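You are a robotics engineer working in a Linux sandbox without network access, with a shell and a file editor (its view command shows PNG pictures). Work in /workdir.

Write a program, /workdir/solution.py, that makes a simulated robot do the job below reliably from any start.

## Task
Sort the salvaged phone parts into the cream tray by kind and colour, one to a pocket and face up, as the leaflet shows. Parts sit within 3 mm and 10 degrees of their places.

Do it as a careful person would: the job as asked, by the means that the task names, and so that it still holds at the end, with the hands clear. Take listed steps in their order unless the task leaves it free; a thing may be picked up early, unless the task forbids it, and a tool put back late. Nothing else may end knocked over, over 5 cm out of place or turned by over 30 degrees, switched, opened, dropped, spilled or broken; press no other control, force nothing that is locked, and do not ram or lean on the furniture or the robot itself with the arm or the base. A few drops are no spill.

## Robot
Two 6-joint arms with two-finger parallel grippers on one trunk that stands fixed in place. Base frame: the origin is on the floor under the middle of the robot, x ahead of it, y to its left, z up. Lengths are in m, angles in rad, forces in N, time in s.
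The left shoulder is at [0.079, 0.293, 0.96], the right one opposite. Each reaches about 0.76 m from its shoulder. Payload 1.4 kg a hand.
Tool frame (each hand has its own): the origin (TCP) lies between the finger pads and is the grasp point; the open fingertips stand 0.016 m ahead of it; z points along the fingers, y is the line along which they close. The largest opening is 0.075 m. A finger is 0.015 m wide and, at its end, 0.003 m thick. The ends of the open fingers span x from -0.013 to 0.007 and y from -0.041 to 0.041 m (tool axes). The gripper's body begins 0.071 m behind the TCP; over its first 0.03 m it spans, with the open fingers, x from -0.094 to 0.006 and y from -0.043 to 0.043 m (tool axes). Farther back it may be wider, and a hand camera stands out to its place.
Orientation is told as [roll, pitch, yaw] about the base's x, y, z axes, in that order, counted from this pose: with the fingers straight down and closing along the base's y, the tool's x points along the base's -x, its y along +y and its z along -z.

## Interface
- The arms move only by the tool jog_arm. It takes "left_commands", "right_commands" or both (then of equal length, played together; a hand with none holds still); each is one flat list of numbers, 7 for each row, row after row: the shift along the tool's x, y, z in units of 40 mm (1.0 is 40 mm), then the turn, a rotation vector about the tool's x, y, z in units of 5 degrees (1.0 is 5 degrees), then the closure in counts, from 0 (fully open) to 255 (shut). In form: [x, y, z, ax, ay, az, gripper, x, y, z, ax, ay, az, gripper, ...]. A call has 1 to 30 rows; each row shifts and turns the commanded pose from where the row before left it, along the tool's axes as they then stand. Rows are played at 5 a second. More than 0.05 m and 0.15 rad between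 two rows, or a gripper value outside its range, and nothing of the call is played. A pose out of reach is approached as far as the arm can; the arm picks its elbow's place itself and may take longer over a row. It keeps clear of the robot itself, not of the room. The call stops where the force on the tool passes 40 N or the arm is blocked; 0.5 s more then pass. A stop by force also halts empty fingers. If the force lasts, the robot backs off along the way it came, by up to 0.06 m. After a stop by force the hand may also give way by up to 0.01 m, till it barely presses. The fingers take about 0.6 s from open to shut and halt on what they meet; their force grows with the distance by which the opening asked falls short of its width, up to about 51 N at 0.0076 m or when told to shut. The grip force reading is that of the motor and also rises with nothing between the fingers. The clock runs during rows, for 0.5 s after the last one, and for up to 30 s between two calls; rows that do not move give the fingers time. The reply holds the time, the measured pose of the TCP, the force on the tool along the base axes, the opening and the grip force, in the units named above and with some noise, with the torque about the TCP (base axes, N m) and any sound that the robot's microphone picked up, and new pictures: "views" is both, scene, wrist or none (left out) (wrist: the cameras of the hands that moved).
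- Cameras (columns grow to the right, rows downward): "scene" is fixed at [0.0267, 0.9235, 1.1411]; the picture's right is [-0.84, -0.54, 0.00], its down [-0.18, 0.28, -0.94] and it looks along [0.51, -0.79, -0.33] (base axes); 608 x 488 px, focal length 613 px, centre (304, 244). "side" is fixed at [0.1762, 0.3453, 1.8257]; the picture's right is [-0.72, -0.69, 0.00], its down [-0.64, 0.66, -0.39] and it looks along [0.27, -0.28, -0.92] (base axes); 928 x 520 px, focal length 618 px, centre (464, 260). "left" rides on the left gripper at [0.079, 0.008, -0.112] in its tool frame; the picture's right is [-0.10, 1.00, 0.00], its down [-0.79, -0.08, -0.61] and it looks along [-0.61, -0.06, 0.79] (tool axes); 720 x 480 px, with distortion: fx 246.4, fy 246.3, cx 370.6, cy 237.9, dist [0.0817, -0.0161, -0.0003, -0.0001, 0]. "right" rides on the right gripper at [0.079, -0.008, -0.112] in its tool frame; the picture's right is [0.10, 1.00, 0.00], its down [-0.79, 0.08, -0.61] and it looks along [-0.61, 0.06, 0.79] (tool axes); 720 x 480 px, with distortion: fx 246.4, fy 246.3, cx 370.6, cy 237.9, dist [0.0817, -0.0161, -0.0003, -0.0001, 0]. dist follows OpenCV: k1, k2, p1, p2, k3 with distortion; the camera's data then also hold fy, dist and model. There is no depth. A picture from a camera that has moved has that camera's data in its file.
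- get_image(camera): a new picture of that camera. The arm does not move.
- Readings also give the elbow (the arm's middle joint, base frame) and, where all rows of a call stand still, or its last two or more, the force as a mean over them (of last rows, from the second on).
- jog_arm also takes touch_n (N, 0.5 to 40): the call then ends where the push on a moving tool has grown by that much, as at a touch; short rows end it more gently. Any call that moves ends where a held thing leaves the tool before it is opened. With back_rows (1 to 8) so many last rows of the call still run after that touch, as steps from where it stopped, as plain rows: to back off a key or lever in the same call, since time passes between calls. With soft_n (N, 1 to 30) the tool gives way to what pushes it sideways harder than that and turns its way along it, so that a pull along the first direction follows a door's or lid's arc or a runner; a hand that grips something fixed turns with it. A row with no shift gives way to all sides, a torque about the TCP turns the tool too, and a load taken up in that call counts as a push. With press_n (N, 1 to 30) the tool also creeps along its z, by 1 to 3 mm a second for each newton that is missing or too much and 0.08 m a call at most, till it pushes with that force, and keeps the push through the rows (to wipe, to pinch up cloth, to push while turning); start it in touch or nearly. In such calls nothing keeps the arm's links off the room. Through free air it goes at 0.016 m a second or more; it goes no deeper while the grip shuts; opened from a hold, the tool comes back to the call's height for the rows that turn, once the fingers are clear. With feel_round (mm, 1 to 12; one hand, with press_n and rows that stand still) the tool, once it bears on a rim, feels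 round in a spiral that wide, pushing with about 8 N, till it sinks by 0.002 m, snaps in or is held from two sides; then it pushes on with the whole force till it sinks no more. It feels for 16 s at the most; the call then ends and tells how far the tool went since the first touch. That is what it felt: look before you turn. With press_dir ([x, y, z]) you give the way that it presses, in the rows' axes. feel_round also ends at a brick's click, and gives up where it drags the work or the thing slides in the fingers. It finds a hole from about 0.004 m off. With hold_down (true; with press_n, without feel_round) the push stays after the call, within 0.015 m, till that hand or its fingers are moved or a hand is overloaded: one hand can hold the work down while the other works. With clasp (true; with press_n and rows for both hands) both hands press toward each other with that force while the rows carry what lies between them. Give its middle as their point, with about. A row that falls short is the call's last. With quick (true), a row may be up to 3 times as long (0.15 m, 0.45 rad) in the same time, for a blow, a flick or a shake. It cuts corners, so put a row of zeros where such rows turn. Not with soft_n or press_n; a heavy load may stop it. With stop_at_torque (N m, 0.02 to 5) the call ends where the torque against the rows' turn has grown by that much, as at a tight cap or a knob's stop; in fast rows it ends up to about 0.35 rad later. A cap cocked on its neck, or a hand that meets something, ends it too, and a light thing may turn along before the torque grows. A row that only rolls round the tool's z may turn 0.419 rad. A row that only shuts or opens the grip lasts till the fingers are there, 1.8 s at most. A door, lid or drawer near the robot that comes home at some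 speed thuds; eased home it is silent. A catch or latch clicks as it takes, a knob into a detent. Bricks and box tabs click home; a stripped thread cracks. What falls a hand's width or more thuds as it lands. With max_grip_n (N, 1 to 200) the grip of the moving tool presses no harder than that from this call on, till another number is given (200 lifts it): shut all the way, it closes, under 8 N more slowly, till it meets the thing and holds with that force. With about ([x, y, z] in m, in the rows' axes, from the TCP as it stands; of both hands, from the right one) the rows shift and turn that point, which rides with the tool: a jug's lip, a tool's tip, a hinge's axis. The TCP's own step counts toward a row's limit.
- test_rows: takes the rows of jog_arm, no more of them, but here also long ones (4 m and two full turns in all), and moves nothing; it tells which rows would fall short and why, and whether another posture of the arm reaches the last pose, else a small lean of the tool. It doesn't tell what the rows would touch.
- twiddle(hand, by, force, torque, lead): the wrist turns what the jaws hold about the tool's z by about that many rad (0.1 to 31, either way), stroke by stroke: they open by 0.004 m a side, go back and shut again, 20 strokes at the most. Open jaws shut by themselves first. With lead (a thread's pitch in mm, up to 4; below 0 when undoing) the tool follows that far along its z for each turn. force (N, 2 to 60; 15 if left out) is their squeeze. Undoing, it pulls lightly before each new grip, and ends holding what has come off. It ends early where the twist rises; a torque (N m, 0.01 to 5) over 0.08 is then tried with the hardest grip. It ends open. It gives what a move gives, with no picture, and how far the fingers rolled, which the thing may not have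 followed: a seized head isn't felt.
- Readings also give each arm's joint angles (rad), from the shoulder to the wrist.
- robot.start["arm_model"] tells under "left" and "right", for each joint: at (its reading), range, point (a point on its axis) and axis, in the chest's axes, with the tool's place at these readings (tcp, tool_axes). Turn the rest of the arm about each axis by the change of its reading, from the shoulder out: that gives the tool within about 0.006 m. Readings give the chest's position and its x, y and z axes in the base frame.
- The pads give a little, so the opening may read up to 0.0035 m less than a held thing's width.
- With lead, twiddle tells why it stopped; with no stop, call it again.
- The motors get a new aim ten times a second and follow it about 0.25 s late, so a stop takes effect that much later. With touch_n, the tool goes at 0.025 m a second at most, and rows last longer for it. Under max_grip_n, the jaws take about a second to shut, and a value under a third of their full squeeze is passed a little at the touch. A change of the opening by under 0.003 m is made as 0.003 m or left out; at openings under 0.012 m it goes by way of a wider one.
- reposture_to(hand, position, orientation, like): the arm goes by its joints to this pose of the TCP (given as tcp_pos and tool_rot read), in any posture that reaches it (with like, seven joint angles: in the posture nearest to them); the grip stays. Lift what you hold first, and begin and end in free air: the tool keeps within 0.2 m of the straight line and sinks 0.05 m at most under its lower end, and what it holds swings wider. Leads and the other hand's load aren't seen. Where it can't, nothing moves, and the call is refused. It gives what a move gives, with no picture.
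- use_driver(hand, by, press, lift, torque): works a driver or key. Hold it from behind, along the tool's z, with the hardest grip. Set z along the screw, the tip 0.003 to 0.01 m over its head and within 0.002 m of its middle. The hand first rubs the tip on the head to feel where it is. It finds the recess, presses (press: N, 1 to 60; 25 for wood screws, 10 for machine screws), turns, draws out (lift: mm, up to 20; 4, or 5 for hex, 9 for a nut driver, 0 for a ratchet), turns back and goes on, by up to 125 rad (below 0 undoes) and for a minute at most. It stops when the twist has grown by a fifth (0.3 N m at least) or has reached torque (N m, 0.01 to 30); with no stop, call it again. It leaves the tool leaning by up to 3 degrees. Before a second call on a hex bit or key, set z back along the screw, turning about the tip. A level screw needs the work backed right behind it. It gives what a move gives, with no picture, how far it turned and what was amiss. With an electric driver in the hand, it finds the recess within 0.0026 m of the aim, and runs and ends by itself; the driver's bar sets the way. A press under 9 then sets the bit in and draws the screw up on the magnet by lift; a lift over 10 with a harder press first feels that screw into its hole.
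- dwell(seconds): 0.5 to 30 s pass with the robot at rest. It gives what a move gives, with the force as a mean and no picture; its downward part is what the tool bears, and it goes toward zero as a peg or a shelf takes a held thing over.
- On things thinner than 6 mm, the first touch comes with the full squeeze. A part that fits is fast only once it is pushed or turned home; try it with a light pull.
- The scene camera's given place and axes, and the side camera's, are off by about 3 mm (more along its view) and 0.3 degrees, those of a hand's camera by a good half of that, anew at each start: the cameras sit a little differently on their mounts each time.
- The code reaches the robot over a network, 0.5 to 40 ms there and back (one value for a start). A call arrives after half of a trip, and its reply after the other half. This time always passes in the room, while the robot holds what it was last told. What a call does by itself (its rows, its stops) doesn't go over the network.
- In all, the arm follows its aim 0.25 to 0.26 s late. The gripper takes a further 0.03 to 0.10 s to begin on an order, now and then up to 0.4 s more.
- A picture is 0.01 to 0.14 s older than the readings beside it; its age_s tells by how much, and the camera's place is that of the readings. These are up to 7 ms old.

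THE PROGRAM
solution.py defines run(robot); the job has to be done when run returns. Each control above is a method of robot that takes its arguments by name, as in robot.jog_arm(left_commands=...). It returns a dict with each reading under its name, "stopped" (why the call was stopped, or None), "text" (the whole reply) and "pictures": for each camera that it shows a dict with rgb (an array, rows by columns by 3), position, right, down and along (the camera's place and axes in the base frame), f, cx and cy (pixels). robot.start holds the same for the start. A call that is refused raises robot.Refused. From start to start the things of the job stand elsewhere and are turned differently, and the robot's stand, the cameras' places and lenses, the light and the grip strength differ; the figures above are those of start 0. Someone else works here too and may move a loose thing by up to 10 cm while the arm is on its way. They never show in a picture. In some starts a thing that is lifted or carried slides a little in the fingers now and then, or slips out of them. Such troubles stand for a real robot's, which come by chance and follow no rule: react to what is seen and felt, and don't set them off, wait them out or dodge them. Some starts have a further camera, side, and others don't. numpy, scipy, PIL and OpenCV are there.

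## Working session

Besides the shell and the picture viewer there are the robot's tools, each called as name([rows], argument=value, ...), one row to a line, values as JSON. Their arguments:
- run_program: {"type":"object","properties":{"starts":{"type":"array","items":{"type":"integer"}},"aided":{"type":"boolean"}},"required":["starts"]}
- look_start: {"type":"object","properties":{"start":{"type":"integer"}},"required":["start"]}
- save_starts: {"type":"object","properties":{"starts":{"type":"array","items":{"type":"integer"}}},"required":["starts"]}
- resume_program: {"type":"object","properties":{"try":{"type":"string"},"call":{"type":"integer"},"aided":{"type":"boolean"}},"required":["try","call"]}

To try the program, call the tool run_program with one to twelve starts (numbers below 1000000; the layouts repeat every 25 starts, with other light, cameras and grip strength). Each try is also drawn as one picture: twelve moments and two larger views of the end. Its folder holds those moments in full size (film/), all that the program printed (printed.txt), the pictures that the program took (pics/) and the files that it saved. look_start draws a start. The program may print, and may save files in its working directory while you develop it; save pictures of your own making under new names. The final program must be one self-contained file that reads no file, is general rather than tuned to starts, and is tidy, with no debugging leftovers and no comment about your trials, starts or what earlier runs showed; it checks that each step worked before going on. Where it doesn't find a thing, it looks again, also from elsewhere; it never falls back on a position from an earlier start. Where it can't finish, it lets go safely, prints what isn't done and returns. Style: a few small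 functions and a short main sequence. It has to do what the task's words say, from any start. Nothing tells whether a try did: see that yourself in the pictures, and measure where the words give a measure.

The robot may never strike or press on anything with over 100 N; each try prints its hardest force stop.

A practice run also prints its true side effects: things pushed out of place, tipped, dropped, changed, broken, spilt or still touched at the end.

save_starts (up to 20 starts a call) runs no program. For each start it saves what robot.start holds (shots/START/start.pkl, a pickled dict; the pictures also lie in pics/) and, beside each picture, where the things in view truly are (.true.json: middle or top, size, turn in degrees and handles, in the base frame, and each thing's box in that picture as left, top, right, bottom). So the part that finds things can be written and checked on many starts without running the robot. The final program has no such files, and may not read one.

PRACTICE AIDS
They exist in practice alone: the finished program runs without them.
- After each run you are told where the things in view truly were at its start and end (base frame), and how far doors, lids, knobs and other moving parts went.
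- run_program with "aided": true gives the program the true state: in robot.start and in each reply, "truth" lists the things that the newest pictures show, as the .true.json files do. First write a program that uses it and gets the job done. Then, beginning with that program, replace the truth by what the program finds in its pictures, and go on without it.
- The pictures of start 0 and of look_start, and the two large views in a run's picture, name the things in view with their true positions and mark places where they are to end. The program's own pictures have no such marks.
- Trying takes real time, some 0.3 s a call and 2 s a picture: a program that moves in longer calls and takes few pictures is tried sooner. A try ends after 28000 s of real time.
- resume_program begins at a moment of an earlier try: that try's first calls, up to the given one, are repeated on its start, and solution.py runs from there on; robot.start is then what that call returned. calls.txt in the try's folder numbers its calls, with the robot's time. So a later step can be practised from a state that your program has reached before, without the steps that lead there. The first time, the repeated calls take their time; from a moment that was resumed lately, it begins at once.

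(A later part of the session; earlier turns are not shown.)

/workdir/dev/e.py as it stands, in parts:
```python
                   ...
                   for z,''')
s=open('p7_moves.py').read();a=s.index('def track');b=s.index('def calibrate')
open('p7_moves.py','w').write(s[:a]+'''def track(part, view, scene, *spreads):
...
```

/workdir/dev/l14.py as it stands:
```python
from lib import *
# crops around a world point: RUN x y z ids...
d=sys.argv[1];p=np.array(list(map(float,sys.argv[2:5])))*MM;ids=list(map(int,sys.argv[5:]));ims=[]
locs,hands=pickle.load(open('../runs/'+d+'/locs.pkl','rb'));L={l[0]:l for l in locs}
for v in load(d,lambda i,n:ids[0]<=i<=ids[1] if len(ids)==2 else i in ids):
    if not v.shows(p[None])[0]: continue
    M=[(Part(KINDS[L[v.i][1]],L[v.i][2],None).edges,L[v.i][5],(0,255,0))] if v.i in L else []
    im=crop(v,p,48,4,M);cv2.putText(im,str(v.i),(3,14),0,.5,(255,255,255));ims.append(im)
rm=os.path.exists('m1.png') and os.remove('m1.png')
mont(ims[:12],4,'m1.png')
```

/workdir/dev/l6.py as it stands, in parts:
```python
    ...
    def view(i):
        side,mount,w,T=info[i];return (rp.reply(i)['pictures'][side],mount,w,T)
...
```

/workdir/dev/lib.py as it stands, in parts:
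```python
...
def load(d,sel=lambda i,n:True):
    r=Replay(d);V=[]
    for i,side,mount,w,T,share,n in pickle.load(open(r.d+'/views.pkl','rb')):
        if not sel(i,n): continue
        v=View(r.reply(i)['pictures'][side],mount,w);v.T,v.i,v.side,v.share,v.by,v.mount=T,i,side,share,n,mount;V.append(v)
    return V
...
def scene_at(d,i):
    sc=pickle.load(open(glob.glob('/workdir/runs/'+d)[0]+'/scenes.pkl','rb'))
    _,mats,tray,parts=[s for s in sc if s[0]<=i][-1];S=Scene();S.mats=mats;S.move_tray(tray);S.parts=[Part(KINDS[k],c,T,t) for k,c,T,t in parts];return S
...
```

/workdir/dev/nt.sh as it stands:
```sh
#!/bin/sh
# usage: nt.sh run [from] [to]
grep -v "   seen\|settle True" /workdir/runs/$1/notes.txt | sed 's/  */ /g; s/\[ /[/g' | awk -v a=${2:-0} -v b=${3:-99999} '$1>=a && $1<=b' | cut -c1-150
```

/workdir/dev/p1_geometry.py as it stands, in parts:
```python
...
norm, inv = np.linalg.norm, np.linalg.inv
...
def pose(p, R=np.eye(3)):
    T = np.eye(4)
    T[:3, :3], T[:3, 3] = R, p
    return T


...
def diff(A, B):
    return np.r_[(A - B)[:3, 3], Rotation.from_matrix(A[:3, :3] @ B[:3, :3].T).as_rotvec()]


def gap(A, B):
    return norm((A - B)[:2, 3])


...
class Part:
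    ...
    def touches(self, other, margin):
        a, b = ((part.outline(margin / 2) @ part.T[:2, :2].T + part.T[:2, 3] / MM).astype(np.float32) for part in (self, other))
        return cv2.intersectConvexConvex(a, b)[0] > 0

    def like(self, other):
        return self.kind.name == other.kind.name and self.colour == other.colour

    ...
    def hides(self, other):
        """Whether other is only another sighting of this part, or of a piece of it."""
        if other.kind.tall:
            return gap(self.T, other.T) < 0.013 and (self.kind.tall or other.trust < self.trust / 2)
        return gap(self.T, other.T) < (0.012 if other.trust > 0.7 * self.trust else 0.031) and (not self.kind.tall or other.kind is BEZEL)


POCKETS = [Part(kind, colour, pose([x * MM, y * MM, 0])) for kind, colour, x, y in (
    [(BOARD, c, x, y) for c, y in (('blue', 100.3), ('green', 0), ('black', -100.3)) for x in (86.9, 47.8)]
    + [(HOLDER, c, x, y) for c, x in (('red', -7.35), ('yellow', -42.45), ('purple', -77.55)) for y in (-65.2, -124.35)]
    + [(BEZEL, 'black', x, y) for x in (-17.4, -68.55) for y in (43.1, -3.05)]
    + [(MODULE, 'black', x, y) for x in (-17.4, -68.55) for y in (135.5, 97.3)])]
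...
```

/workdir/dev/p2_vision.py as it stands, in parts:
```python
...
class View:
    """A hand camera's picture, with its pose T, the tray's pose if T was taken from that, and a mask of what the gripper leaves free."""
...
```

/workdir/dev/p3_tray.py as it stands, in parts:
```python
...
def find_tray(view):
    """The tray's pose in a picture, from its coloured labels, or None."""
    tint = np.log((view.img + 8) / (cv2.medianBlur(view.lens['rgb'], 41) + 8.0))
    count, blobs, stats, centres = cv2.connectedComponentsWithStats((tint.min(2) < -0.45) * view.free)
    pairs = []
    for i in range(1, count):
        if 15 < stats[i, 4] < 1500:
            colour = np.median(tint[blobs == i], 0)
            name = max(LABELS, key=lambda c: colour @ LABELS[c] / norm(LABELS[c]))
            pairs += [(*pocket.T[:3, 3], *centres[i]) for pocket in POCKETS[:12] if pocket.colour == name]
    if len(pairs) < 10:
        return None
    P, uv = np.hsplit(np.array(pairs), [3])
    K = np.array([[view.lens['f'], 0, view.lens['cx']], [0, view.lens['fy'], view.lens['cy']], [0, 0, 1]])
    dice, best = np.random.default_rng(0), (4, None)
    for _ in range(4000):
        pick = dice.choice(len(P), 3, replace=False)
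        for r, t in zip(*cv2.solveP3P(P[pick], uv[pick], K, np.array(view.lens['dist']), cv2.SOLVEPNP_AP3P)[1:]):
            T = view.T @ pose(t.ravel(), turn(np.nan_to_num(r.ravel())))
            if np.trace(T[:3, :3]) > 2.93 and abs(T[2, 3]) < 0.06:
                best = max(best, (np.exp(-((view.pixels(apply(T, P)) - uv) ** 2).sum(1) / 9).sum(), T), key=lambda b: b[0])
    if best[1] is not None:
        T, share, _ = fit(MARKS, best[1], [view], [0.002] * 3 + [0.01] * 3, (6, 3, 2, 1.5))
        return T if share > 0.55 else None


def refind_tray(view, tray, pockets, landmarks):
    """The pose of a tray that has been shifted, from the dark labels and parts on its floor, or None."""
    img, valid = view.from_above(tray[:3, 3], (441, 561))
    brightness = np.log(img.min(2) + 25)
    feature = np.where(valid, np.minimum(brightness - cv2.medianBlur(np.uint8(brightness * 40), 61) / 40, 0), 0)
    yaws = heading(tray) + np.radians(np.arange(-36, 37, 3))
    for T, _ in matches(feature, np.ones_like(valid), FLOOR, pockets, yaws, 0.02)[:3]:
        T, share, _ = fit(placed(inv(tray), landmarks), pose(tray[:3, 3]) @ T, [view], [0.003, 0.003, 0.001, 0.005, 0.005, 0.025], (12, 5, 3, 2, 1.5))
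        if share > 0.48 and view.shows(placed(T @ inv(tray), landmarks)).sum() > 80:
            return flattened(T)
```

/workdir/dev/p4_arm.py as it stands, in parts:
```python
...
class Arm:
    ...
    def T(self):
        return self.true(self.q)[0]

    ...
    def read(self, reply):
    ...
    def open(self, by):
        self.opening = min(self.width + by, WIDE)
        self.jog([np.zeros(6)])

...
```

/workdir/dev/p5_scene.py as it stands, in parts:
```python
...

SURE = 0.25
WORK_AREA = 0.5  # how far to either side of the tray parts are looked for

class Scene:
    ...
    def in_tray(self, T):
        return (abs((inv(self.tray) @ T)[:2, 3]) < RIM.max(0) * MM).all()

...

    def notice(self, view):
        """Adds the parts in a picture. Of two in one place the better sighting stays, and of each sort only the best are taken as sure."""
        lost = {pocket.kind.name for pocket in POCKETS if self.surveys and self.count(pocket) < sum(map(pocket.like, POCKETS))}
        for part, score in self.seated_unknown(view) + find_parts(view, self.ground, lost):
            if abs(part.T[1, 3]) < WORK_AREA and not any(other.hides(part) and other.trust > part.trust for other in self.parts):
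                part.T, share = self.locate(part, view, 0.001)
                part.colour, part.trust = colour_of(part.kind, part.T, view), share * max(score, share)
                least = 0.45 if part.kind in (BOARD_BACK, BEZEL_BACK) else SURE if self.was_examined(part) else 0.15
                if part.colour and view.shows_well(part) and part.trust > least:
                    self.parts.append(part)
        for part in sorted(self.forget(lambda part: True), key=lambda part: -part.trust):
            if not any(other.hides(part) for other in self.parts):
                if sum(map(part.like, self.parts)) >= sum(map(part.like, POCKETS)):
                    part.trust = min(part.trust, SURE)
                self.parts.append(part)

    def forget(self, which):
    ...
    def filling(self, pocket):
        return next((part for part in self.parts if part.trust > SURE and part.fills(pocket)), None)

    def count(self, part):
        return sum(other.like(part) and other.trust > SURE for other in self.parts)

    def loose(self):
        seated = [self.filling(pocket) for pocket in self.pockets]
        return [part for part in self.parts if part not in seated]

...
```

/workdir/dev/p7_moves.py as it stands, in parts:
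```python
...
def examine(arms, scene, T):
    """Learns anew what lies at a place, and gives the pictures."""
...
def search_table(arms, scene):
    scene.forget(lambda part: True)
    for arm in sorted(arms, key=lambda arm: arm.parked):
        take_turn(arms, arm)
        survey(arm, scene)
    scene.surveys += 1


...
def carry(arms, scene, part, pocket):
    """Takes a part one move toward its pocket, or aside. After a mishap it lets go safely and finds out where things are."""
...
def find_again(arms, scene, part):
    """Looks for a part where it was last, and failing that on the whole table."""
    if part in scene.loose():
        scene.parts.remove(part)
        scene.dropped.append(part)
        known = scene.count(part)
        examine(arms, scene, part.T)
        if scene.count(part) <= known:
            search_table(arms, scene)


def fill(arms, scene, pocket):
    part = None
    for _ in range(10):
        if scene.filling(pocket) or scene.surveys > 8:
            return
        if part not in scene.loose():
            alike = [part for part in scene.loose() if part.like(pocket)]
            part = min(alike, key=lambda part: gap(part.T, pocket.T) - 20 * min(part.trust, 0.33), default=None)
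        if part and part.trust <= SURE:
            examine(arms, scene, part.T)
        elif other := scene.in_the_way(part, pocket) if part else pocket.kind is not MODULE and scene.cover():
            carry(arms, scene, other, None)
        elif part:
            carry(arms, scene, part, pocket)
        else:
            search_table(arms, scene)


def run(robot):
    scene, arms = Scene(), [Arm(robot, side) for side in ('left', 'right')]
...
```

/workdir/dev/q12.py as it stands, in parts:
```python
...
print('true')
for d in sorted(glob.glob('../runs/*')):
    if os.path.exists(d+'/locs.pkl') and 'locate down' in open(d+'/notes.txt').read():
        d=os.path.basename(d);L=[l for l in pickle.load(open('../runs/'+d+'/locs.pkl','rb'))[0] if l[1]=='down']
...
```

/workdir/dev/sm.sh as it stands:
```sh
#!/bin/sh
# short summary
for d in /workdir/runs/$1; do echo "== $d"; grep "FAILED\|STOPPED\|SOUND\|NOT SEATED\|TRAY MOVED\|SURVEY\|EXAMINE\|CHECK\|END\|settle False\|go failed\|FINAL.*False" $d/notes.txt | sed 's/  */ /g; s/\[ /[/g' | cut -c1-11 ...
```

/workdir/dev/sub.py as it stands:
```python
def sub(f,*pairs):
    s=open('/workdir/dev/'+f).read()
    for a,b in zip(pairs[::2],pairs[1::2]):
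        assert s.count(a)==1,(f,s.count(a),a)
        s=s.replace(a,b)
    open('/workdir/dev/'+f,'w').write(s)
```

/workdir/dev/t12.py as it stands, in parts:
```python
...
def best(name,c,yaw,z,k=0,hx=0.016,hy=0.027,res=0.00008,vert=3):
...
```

```bash
cd /workdir/dev; cat > ed.py <<'EOF'
from sub import sub
sub('p3_tray.py',
"""    dice, best = np.random.default_rng(0), (4, None)
    for _ in range(4000):
        pick = dice.choice(len(P), 3, replace=False)
        for r, t in zip(*cv2.solveP3P(P[pick], uv[pick], K, np.array(view.lens['dist']), cv2.SOLVEPNP_AP3P)[1:]):
""","""    dist, dice, best = np.array(view.lens['dist']), np.random.default_rng(0), (4, None)
    rays = np.insert(cv2.undistortPoints(uv[:, None].copy(), K, dist)[:, 0], 2, 1, 1) @ view.T[:3, :3].T
    shifts = -rays * view.T[2, 3] / rays[:, 2:] - P  # true pairs of a label and a blob put the tray in about the same place
    groups = [np.flatnonzero(norm(shifts - shift, axis=1) < 0.035) for shift in shifts]
    for pick in (dice.choice(group, 3, replace=False) for group in groups if len(group) > 4 for _ in range(60)):
        for r, t in zip(*cv2.solveP3P(P[pick], uv[pick], K, dist, cv2.SOLVEPNP_AP3P)[1:]):
""","np.trace(T[:3, :3]) > 2.93 and abs(T[2, 3]) < 0.06","np.trace(T[:3, :3]) > 2.88 and abs(T[2, 3]) < 0.1")
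EOF
python ed.py; cat > q14.py <<'EOF'
from lib import *
import re
src=open('p3_tray.py').read();src=src[:src.index('def refind_tray')]
src=src.replace("        return T if share","        global INFO;INFO=(len(pairs),round(float(best[0]),1),round(float(share),2),round(np.degrees(norm(diff(T,np.eye(4))[3:]))),round(T[2,3]*1e3))\n        return T if share")
exec(src)
for d in sorted(sum((glob.glob('../runs/'+a) for a in sys.argv[1:]),[])):
    d=os.path.basename(d);txt=open('../runs/'+d+'/notes.txt').read();S=[int(x) for x in re.findall(r'^(\d+) SURVEY',txt,re.M)]
    m=int(re.findall(r'^(\d+) +mats',txt,re.M)[0]);hi=S[1] if len(S)>1 else 99;out=[]
    for v in load(d,lambda i,n:i<S[0] or m<=i<hi):
        v.T=pose([0,0,-.727])@View(v.lens).T;INFO=None;t=time.time();T=find_tray(v);out.append((v.side[0],T is not None,INFO,round(time.time()-t,1)))
    print(d,*out,flush=True)
EOF
python q14.py '034*' '030*' '027*' > o1.txt & python q14.py '031*' '026*' '025*' > o2.txt; wait; cat o1.txt o2.txt | sed "s/'//g"
```

```text
027_start50 (l, True, (112, 10.9, 0.95, 4, -10), 0.4) (r, True, (136, 10.9, 0.89, 2, 2), 0.5)
027_start54 (l, True, (110, 11.9, 0.97, 2, -1), 0.6) (r, True, (126, 12.0, 0.97, 2, 4), 0.6)
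027_start64 (l, True, (94, 12.0, 0.95, 1, -1), 0.5) (r, True, (112, 11.9, 0.98, 2, 4), 0.5)
027_start68 (l, True, (102, 12.0, 0.96, 3, 1), 0.6) (r, True, (108, 11.7, 0.97, 2, 5), 0.5)
030_start76 (l, True, (126, 10.4, 0.95, 2, 0), 0.5) (l, True, (82, 8.9, 0.96, 2, -1), 0.5) (r, True, (94, 10.9, 0.94, 5, -6), 0.5)
030_start79 (l, True, (104, 12.0, 0.93, 2, -1), 0.6) (r, True, (88, 11.9, 0.94, 2, 5), 0.5)
030_start85 (l, True, (98, 10.9, 0.93, 5, 3), 0.5) (r, True, (128, 10.9, 0.97, 7, -3), 0.5)
030_start89 (l, True, (100, 12.0, 0.89, 1, -3), 0.5) (r, True, (88, 11.9, 0.93, 2, 4), 0.5)
030_start95 (l, True, (104, 9.9, 0.96, 3, 2), 0.5) (l, True, (78, 8.9, 0.97, 3, 6), 0.4) (r, True, (96, 10.9, 0.89, 2, -2), 0.5)
030_start97 (l, True, (110, 10.4, 0.9, 5, 0), 0.5) (l, True, (86, 8.8, 0.92, 5, 0), 0.4) (r, True, (110, 10.9, 0.92, 5, -10), 0.5)
034_start86 (l, True, (158, 12.0, 0.95, 3, 2), 0.7) (l, True, (138, 10.0, 0.96, 3, 0), 0.5) (r, True, (162, 11.9, 0.86, 5, -6), 0.6) (r, True, (96, 10.4, 0.9, 5, -2), 0.5)
034_start88 (l, True, (96, 10.0, 0.87, 4, 3), 0.5) (r, True, (94, 11.8, 0.8, 4, -5), 0.4)
034_start90 (l, True, (124, 12.0, 0.95, 3, -5), 0.6) (l, True, (122, 10.7, 0.95, 2, -4), 0.6) (l, True, (124, 11.0, 0.96, 3, -7), 0.5) (r, True, (82, 12.0, 0.85, 3, -3), 0.4)
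034_start91 (l, True, (108, 12.0, 0.96, 4, 4), 0.6) (r, True, (110, 12.0, 0.95, 7, 12), 0.5)
034_start92 (l, True, (86, 12.0, 0.95, 5, 2), 0.5) (r, True, (82, 10.9, 0.89, 5, 4), 0.5)
034_start94 (l, True, (116, 12.0, 0.98, 4, 1), 0.6) (r, True, (164, 12.0, 0.98, 5, 13), 0.6) (r, True, (134, 11.1, 0.98, 5, 11), 0.3) (r, True, (194, 11.0, 0.97, 5, 20), 0.3) (r, True, (186, 9.9, 0.97, 5, 10), 0.3)Traceback (most recent call last):
  File "/workdir/dev/q14.py", line 8, in <module>
    m=int(re.findall(r'^(\d+) +mats',txt,re.M)[0]);hi=S[1] if len(S)>1 else 99;out=[]
          ~~~~~~~~~~~~~~~~~~~~~~~~~~~~~~~~~~~~^^^
IndexError: list index out of range
```

```bash
cd /workdir/dev; ./nt.sh 034_start91 455 512 | head -40; grep "   seen" ../runs/034_start91/notes.txt | awk '$1>500 && $1<630' | sed 's/  */ /g' | cut -c1-100; python l14.py 034_start91 -9 -60 0 478 486
```

```text
456 shut 31.7 tip [-102.9 274. -1.3]
459 obs 0.73 [-1.4 2.3 0.7]
459 in hand [-2.4 -0.1 -1. -3. 38.1 -0.1] 0.72 wide [-2.8 -0.4 32.7] 0.73 view 458
462 obs 0.68 [-1.5 2.5 -0.4]
464 obs 0.66 [-0.8 2.3 0.9]
464 RELEASE bezel [0.8 -0.4 11. -13.1 53.3 4.9] tip z 7.1
467 obs 0.71 [-1.7 2.4 -0.1]
467 locate bezel black share 0.8 moved [-1.2 -0.2 0.1 1.8] z 0.1 tilt 0.9 | loc 0.71 [-1.7 2.4 -0.1] view 466
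467 LIES bezel [-0.4 -0.5 0.1 -7.2 13.5 7. ] seated
467 PLAN bezel [-67.7 -287.8 2.8 16.8 -6.2 1334.6] 0.73 ('right', 27, 3, 0) to [-20.1 -0.2 -0.8] s 2.0
470 locate bezel black share 0.81 moved [-3.8 1.6 0.1 13. ] z 2.9 tilt 1.2 | loc 0.52 [-1.5 2.1 2.8] view 469
472 locate bezel black share 0.79 moved [-0.1 -1.1 -0.1 16.5] z 2.9 tilt 1.1 | loc 0.47 [-0.6 0. 2.3] view 471
476 shut 31.5 tip [-73.5 -287.4 0.4]
478 STOPPED stopped in row 21 (right hand): the held thing left the tool; the commanded pose is now the measured one
478 go failed False [12.9 -43.6 0. 2.6 1. -28.3]
478 FAILED it did not get there
479 shut 0.0 tip [-8.7 -44. 29.6]
480 EXAMINE [-8.7 -44. 0. ]
486 there red holder [-10.6 -62.1 0.4 -2.4 -7.5 42.2] 0.63 True
486 SURVEY right
508 mats {'left': array([-31.4, 316.3, -47.9]), 'right': array([-7.3, -332.9, -3.6])}
509 SURVEY left
508 seen bezel [-127.3 -285.4 2.9 0.8 2.9 -318.5] 0.9
508 seen bezel [-132.6 -377.4 2.4 -16.4 4.2 198.9] 0.8
508 seen module [-125.1 -248.3 -4. -3.3 -1.5 767.6] 0.66
508 seen yellow holder [ 269.8 -242.4 -7.1 -6.6 -7.8 300.1] 0.17
531 seen module [ -7.7 410.6 -4.2 4.1 -8.1 601. ] 0.71
531 seen module [-152.8 220.2 -4. 183.9 -22.5 1026. ] 0.68
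531 seen module [ 184.3 254.9 -7.1 4.8 -4.1 1079.1] 0.52
599 seen module [-125.2 -252.3 -4. -3.6 -1.6 750.1] 0.72
599 seen black board [ 201.1 -169.1 -2.5 -151.5 566. -486.7] 0.25
622 seen module [-153.1 217.4 -4.4 161. 24.3 1044.4] 0.86
622 seen module [ -9.2 408.7 -4.1 4.9 -6.3 603.2] 0.71
622 seen module [ 185.3 250.7 -7. -2.7 1.6 1046.7] 0.53
622 seen black board [ -34.8 171. 4.8 457.5 495.9 -1598.5] 0.25
622 seen black board [ -70.7 162.2 -0.9 533.2 -426. 1307.4] 0.25
622 seen black board [ 66.5 162.1 -6.8 -8.3 10.2 1587. ] 0.16
```

View /workdir/dev/m1.png

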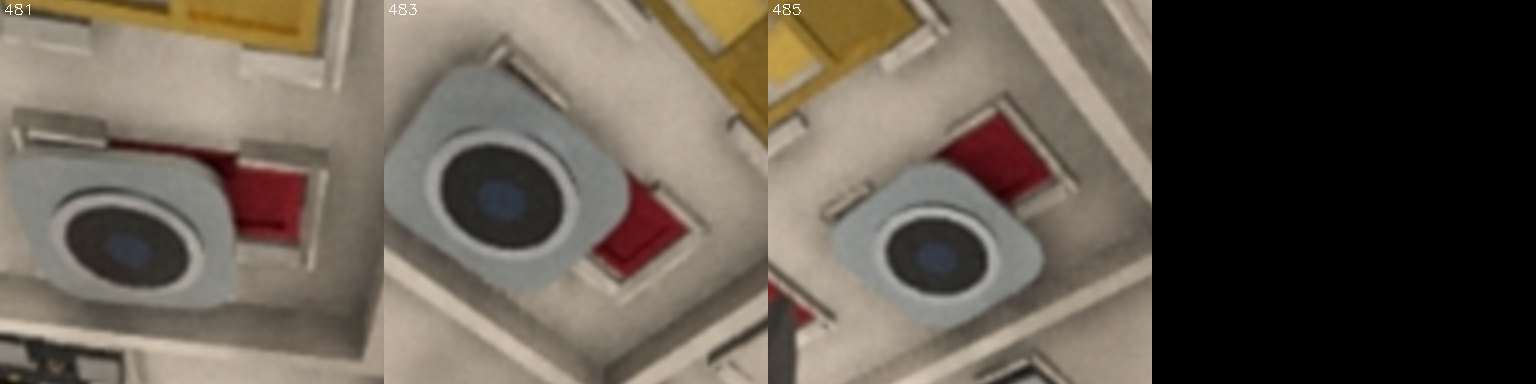

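```bash
cd /workdir/dev; cat > ed.py <<'EOF'
from sub import sub
sub('p5_scene.py',
"SURE = 0.25\n","SURE, CLEAR = 0.25, 0.45  # degrees of trust in a sighting\n",
'''    def notice(self, view):
''','''    def hiding(self, part):
        """The known parts of which this may be only another sighting. A missing part that is clearly seen may also lie on a seated one."""
        others = self.loose() if part.trust > CLEAR and self.missing(part) else self.parts
        return [other for other in self.parts if other.hides(part) and (other in others or other.like(part) and gap(other.T, part.T) < 0.004)]

    def notice(self, view):
''',
"if self.surveys and self.count(pocket) < sum(map(pocket.like, POCKETS))}","if self.surveys and self.missing(pocket)}",
"not any(other.hides(part) and other.trust > part.trust for other in self.parts):","all(other.trust < part.trust for other in self.hiding(part)):",
"least = 0.45 if part.kind in","least = CLEAR if part.kind in",
"""            if not any(other.hides(part) for other in self.parts):
                if sum(map(part.like, self.parts)) >= sum(map(part.like, POCKETS)):
                    part.trust = min(part.trust, SURE)
                self.parts.append(part)
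""","""            if not self.hiding(part):
                part.trust = part.trust if self.missing(part) else min(part.trust, SURE)
                self.parts.append(part)
""",
'''    def count(self, part):
        return sum(other.like(part) and other.trust > SURE for other in self.parts)
''','''    def missing(self, part):
        """How many parts of this sort are not known for sure."""
        return sum(map(part.like, POCKETS)) - sum(other.like(part) and other.trust > SURE for other in self.parts)
''')
sub('p7_moves.py',
"""        known = scene.count(part)
        examine(arms, scene, part.T)
        if scene.count(part) <= known:
""","""        missing = scene.missing(part)
        examine(arms, scene, part.T)
        if scene.missing(part) >= max(missing, 1):
""",
"""    part = None
    for _ in range(10):
        if scene.filling(pocket) or scene.surveys > 8:
            return
""",'''    """Gets a part into this pocket, clearing the way for it and searching the table once if need be."""
    part, searched = None, False
    for _ in range(10):
        if scene.filling(pocket):
            return
''',
"""        elif part:
            carry(arms, scene, part, pocket)
        else:
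            search_table(arms, scene)
""","""        elif part:
            on_another = part.touches(pocket, 0) and scene.missing(part) and any(map(part.like, scene.dropped))
            carry(arms, scene, part, None if on_another else pocket)
        elif not searched:
            search_table(arms, scene)
            searched = True
""")
EOF
python ed.py; grep -n "count(" p*.py; cat > q15.py <<'EOF'
from lib import *
d='034_start91';S=scene_at(d,467);S.surveys=1
b=min(S.parts,key=lambda p:gap(p.T,pose([-.0677,-.2878,0])));S.parts.remove(b);print(S.missing(b))
S.examined.append(pose([-.0087,-.044,0]))
for v in load(d,lambda i,n:480<=i<486):
    S.notice(v);print(v.i,[(str(p),(p.T[:3,3]*1e3).round().tolist(),round(p.trust,2)) for p in S.loose() if S.in_tray(p.T)],S.missing(b))
EOF
python q15.py; for r in 86 88 90 92; do ./sm.sh 034_start$r 60 | grep -v "FINAL\|SURVEY"; done
```

```text
1
481 [('bezel', [-4.0, -70.0, 3.0], np.float64(0.57))] 0
483 [('bezel', [-3.0, -70.0, 3.0], np.float64(0.67))] 0
485 [('bezel', [-3.0, -70.0, 3.0], np.float64(0.67))] 0
== /workdir/runs/034_start86
493 EXAMINE [-187.4 -282.9 -5.6]
520 LIES bezel [5. 0.5 1.5 -70.6 -77. 1719.8] NOT SEATED
529 FAILED the fingers missed it
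531 EXAMINE [-59.2 44.9 0. ]
534 TRAY MOVED [-14. -1. 0. 0. 0. 39.3]
606 settle False 16 [0.8 -2. 3.4 6.2 -9.1 -6.5]
606 FAILED the hand did not settle
606 EXAMINE [-162.6 -367.2 7.4]
637 settle False 16 [0.9 -1.8 3.1 20.8 8.5 -3.9]
637 FAILED the hand did not settle
637 EXAMINE [-162.5 -368.4 7.6]
956 EXAMINE [-151.4 -183.3 -7. ]
1017 settle False 16 [-1.6 0.2 -0.1 -7.6 16.6 7.1]
1079 CHECK
1095 END 1801 s
== /workdir/runs/034_start88
59 STOPPED stopped in row 3 (right hand): the held thing left the tool; the commanded pose is now the measured
59 go failed False [-1.5 0.4 -17.1 1.1 9.5 2.2]
59 FAILED it slipped
61 EXAMINE [24.6 -346.5 0. ]
76 FAILED the fingers missed it
78 EXAMINE [27.5 -347.7 0. ]
105 FAILED it is not there
105 EXAMINE [-155.2 -8.7 -7. ]
338 LIES black board [-3.8 0.4 2. -0.9 114.1 2.4] NOT SEATED
710 LIES module [0.2 4.9 1.4 263.1 -1. 15. ] NOT SEATED
714 FAILED it is in its pocket after all
714 CHECK
727 EXAMINE [-17.4 97.3 0. ]
735 EXAMINE [-68.5 97.3 0. ]
777 CHECK
790 EXAMINE [-17.4 43.1 0. ]
799 END 1109 s
== /workdir/runs/034_start90
484 LIES bezel [-3.1 -0.1 0.6 87.7 83.5 1551.2] NOT SEATED
491 FAILED the fingers missed it
493 EXAMINE [-30.7 -2.9 0. ]
520 LIES bezel [-3.9 0.5 0.9 85.8 88. 1558.4] NOT SEATED
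532 FAILED the fingers missed it
534 EXAMINE [-81.1 43.8 0. ]
644 LIES module [-0.8 2.9 1.6 172.9 -209.4 1476.3] NOT SEATED
648 FAILED it is in its pocket after all
648 CHECK
661 EXAMINE [-68.5 97.3 0. ]
685 TRAY MOVED [-9.7 4.1 0. 0. 0. 2.5]
698 TRAY MOVED [-6.6 1.2 0. 0. 0. -1.6]
701 CHECK
714 EXAMINE [80.5 101.4 0. ]
718 TRAY MOVED [-9.6 4.9 0. 0. 0. 3.5]
722 TRAY MOVED [-9.5 0.4 0. 0. 0. 4.4]
722 EXAMINE [-27.1 43.4 0. ]
728 EXAMINE [-27.5 135.8 0. ]
734 EXAMINE [-27.4 97.6 0. ]
740 TRAY MOVED [-8.6 4. 0. 0. 0. -6.1]
740 EXAMINE [-76.4 139.9 0. ]
767 LIES blue board [2.2 -0.1 -0.8 7.1 5. 26.2] NOT SEATED
774 FAILED the fingers missed it
776 EXAMINE [75.4 104.1 0. ]
815 settle False 16 [-1.3 0.2 -0.7 10.4 14.3 16.3]
819 TRAY MOVED [-7.6 2.8 0. 0. 0. -14.5]
835 TRAY MOVED [-9.8 2.8 0. 0. 0. 1. ]
840 TRAY MOVED [-8.2 3.7 0. 0. 0. -11.5]
868 settle False 16 [1.4 -1.4 3.3 -0.7 6.6 0.1]
884 settle False 16 [1.7 -2. 3.3 -11.4 4.6 0. ]
900 settle False 16 [1.6 -2.1 3.1 -16.5 1.4 -0.9]
916 settle False 16 [2. -2.4 3.1 -16.6 4.3 -0.2]
932 settle False 16 [2.5 -2.7 3.3 -21.5 2.5 0.6]
932 FAILED the hand did not settle
937 go failed False [-3.3 5.6 -11.1 24.5 14.9 2.3]
952 go failed False [-3.5 5.1 -9.6 18.8 15.3 4.2]
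952 EXAMINE [-156.3 -186.7 -7. ]
982 EXAMINE [-155.2 -184.2 -7. ]
993 TRAY MOVED [-10.8 3. 0. 0. 0. 3.6]
997 TRAY MOVED [-11.5 3.1 0. 0. 0. 4.2]
1029 settle False 16 [-1.3 1.1 -0.9 -42.6 9.5 26.6]
1061 settle False 16 [-1.2 1.3 -0.8 -82.9 -2.5 -0.7]
1078 settle False 16 [-1. 1.4 -0.5 -84.9 -12.4 -7.6]
1095 settle False 16 [2.1 0.7 1.1 -75.5 -32.7 -2.9]
1096 FAILED the hand did not settle
1103 EXAMINE [-153.6 -181.1 -7. ]
1114 TRAY MOVED [-10.3 3.2 0. 0. 0. 3.9]
1135 CHECK
1139 TRAY MOVED [-6.8 2.1 0. 0. 0. -5.1]
1148 EXAMINE [41.5 102.2 0. ]
1157 END 1542 s
== /workdir/runs/034_start92
396 FAILED the fingers missed it
398 EXAMINE [-149.8 379.3 0. ]
548 EXAMINE [-43.5 -323. -4.1]
703 CHECK
723 END 871 s
```

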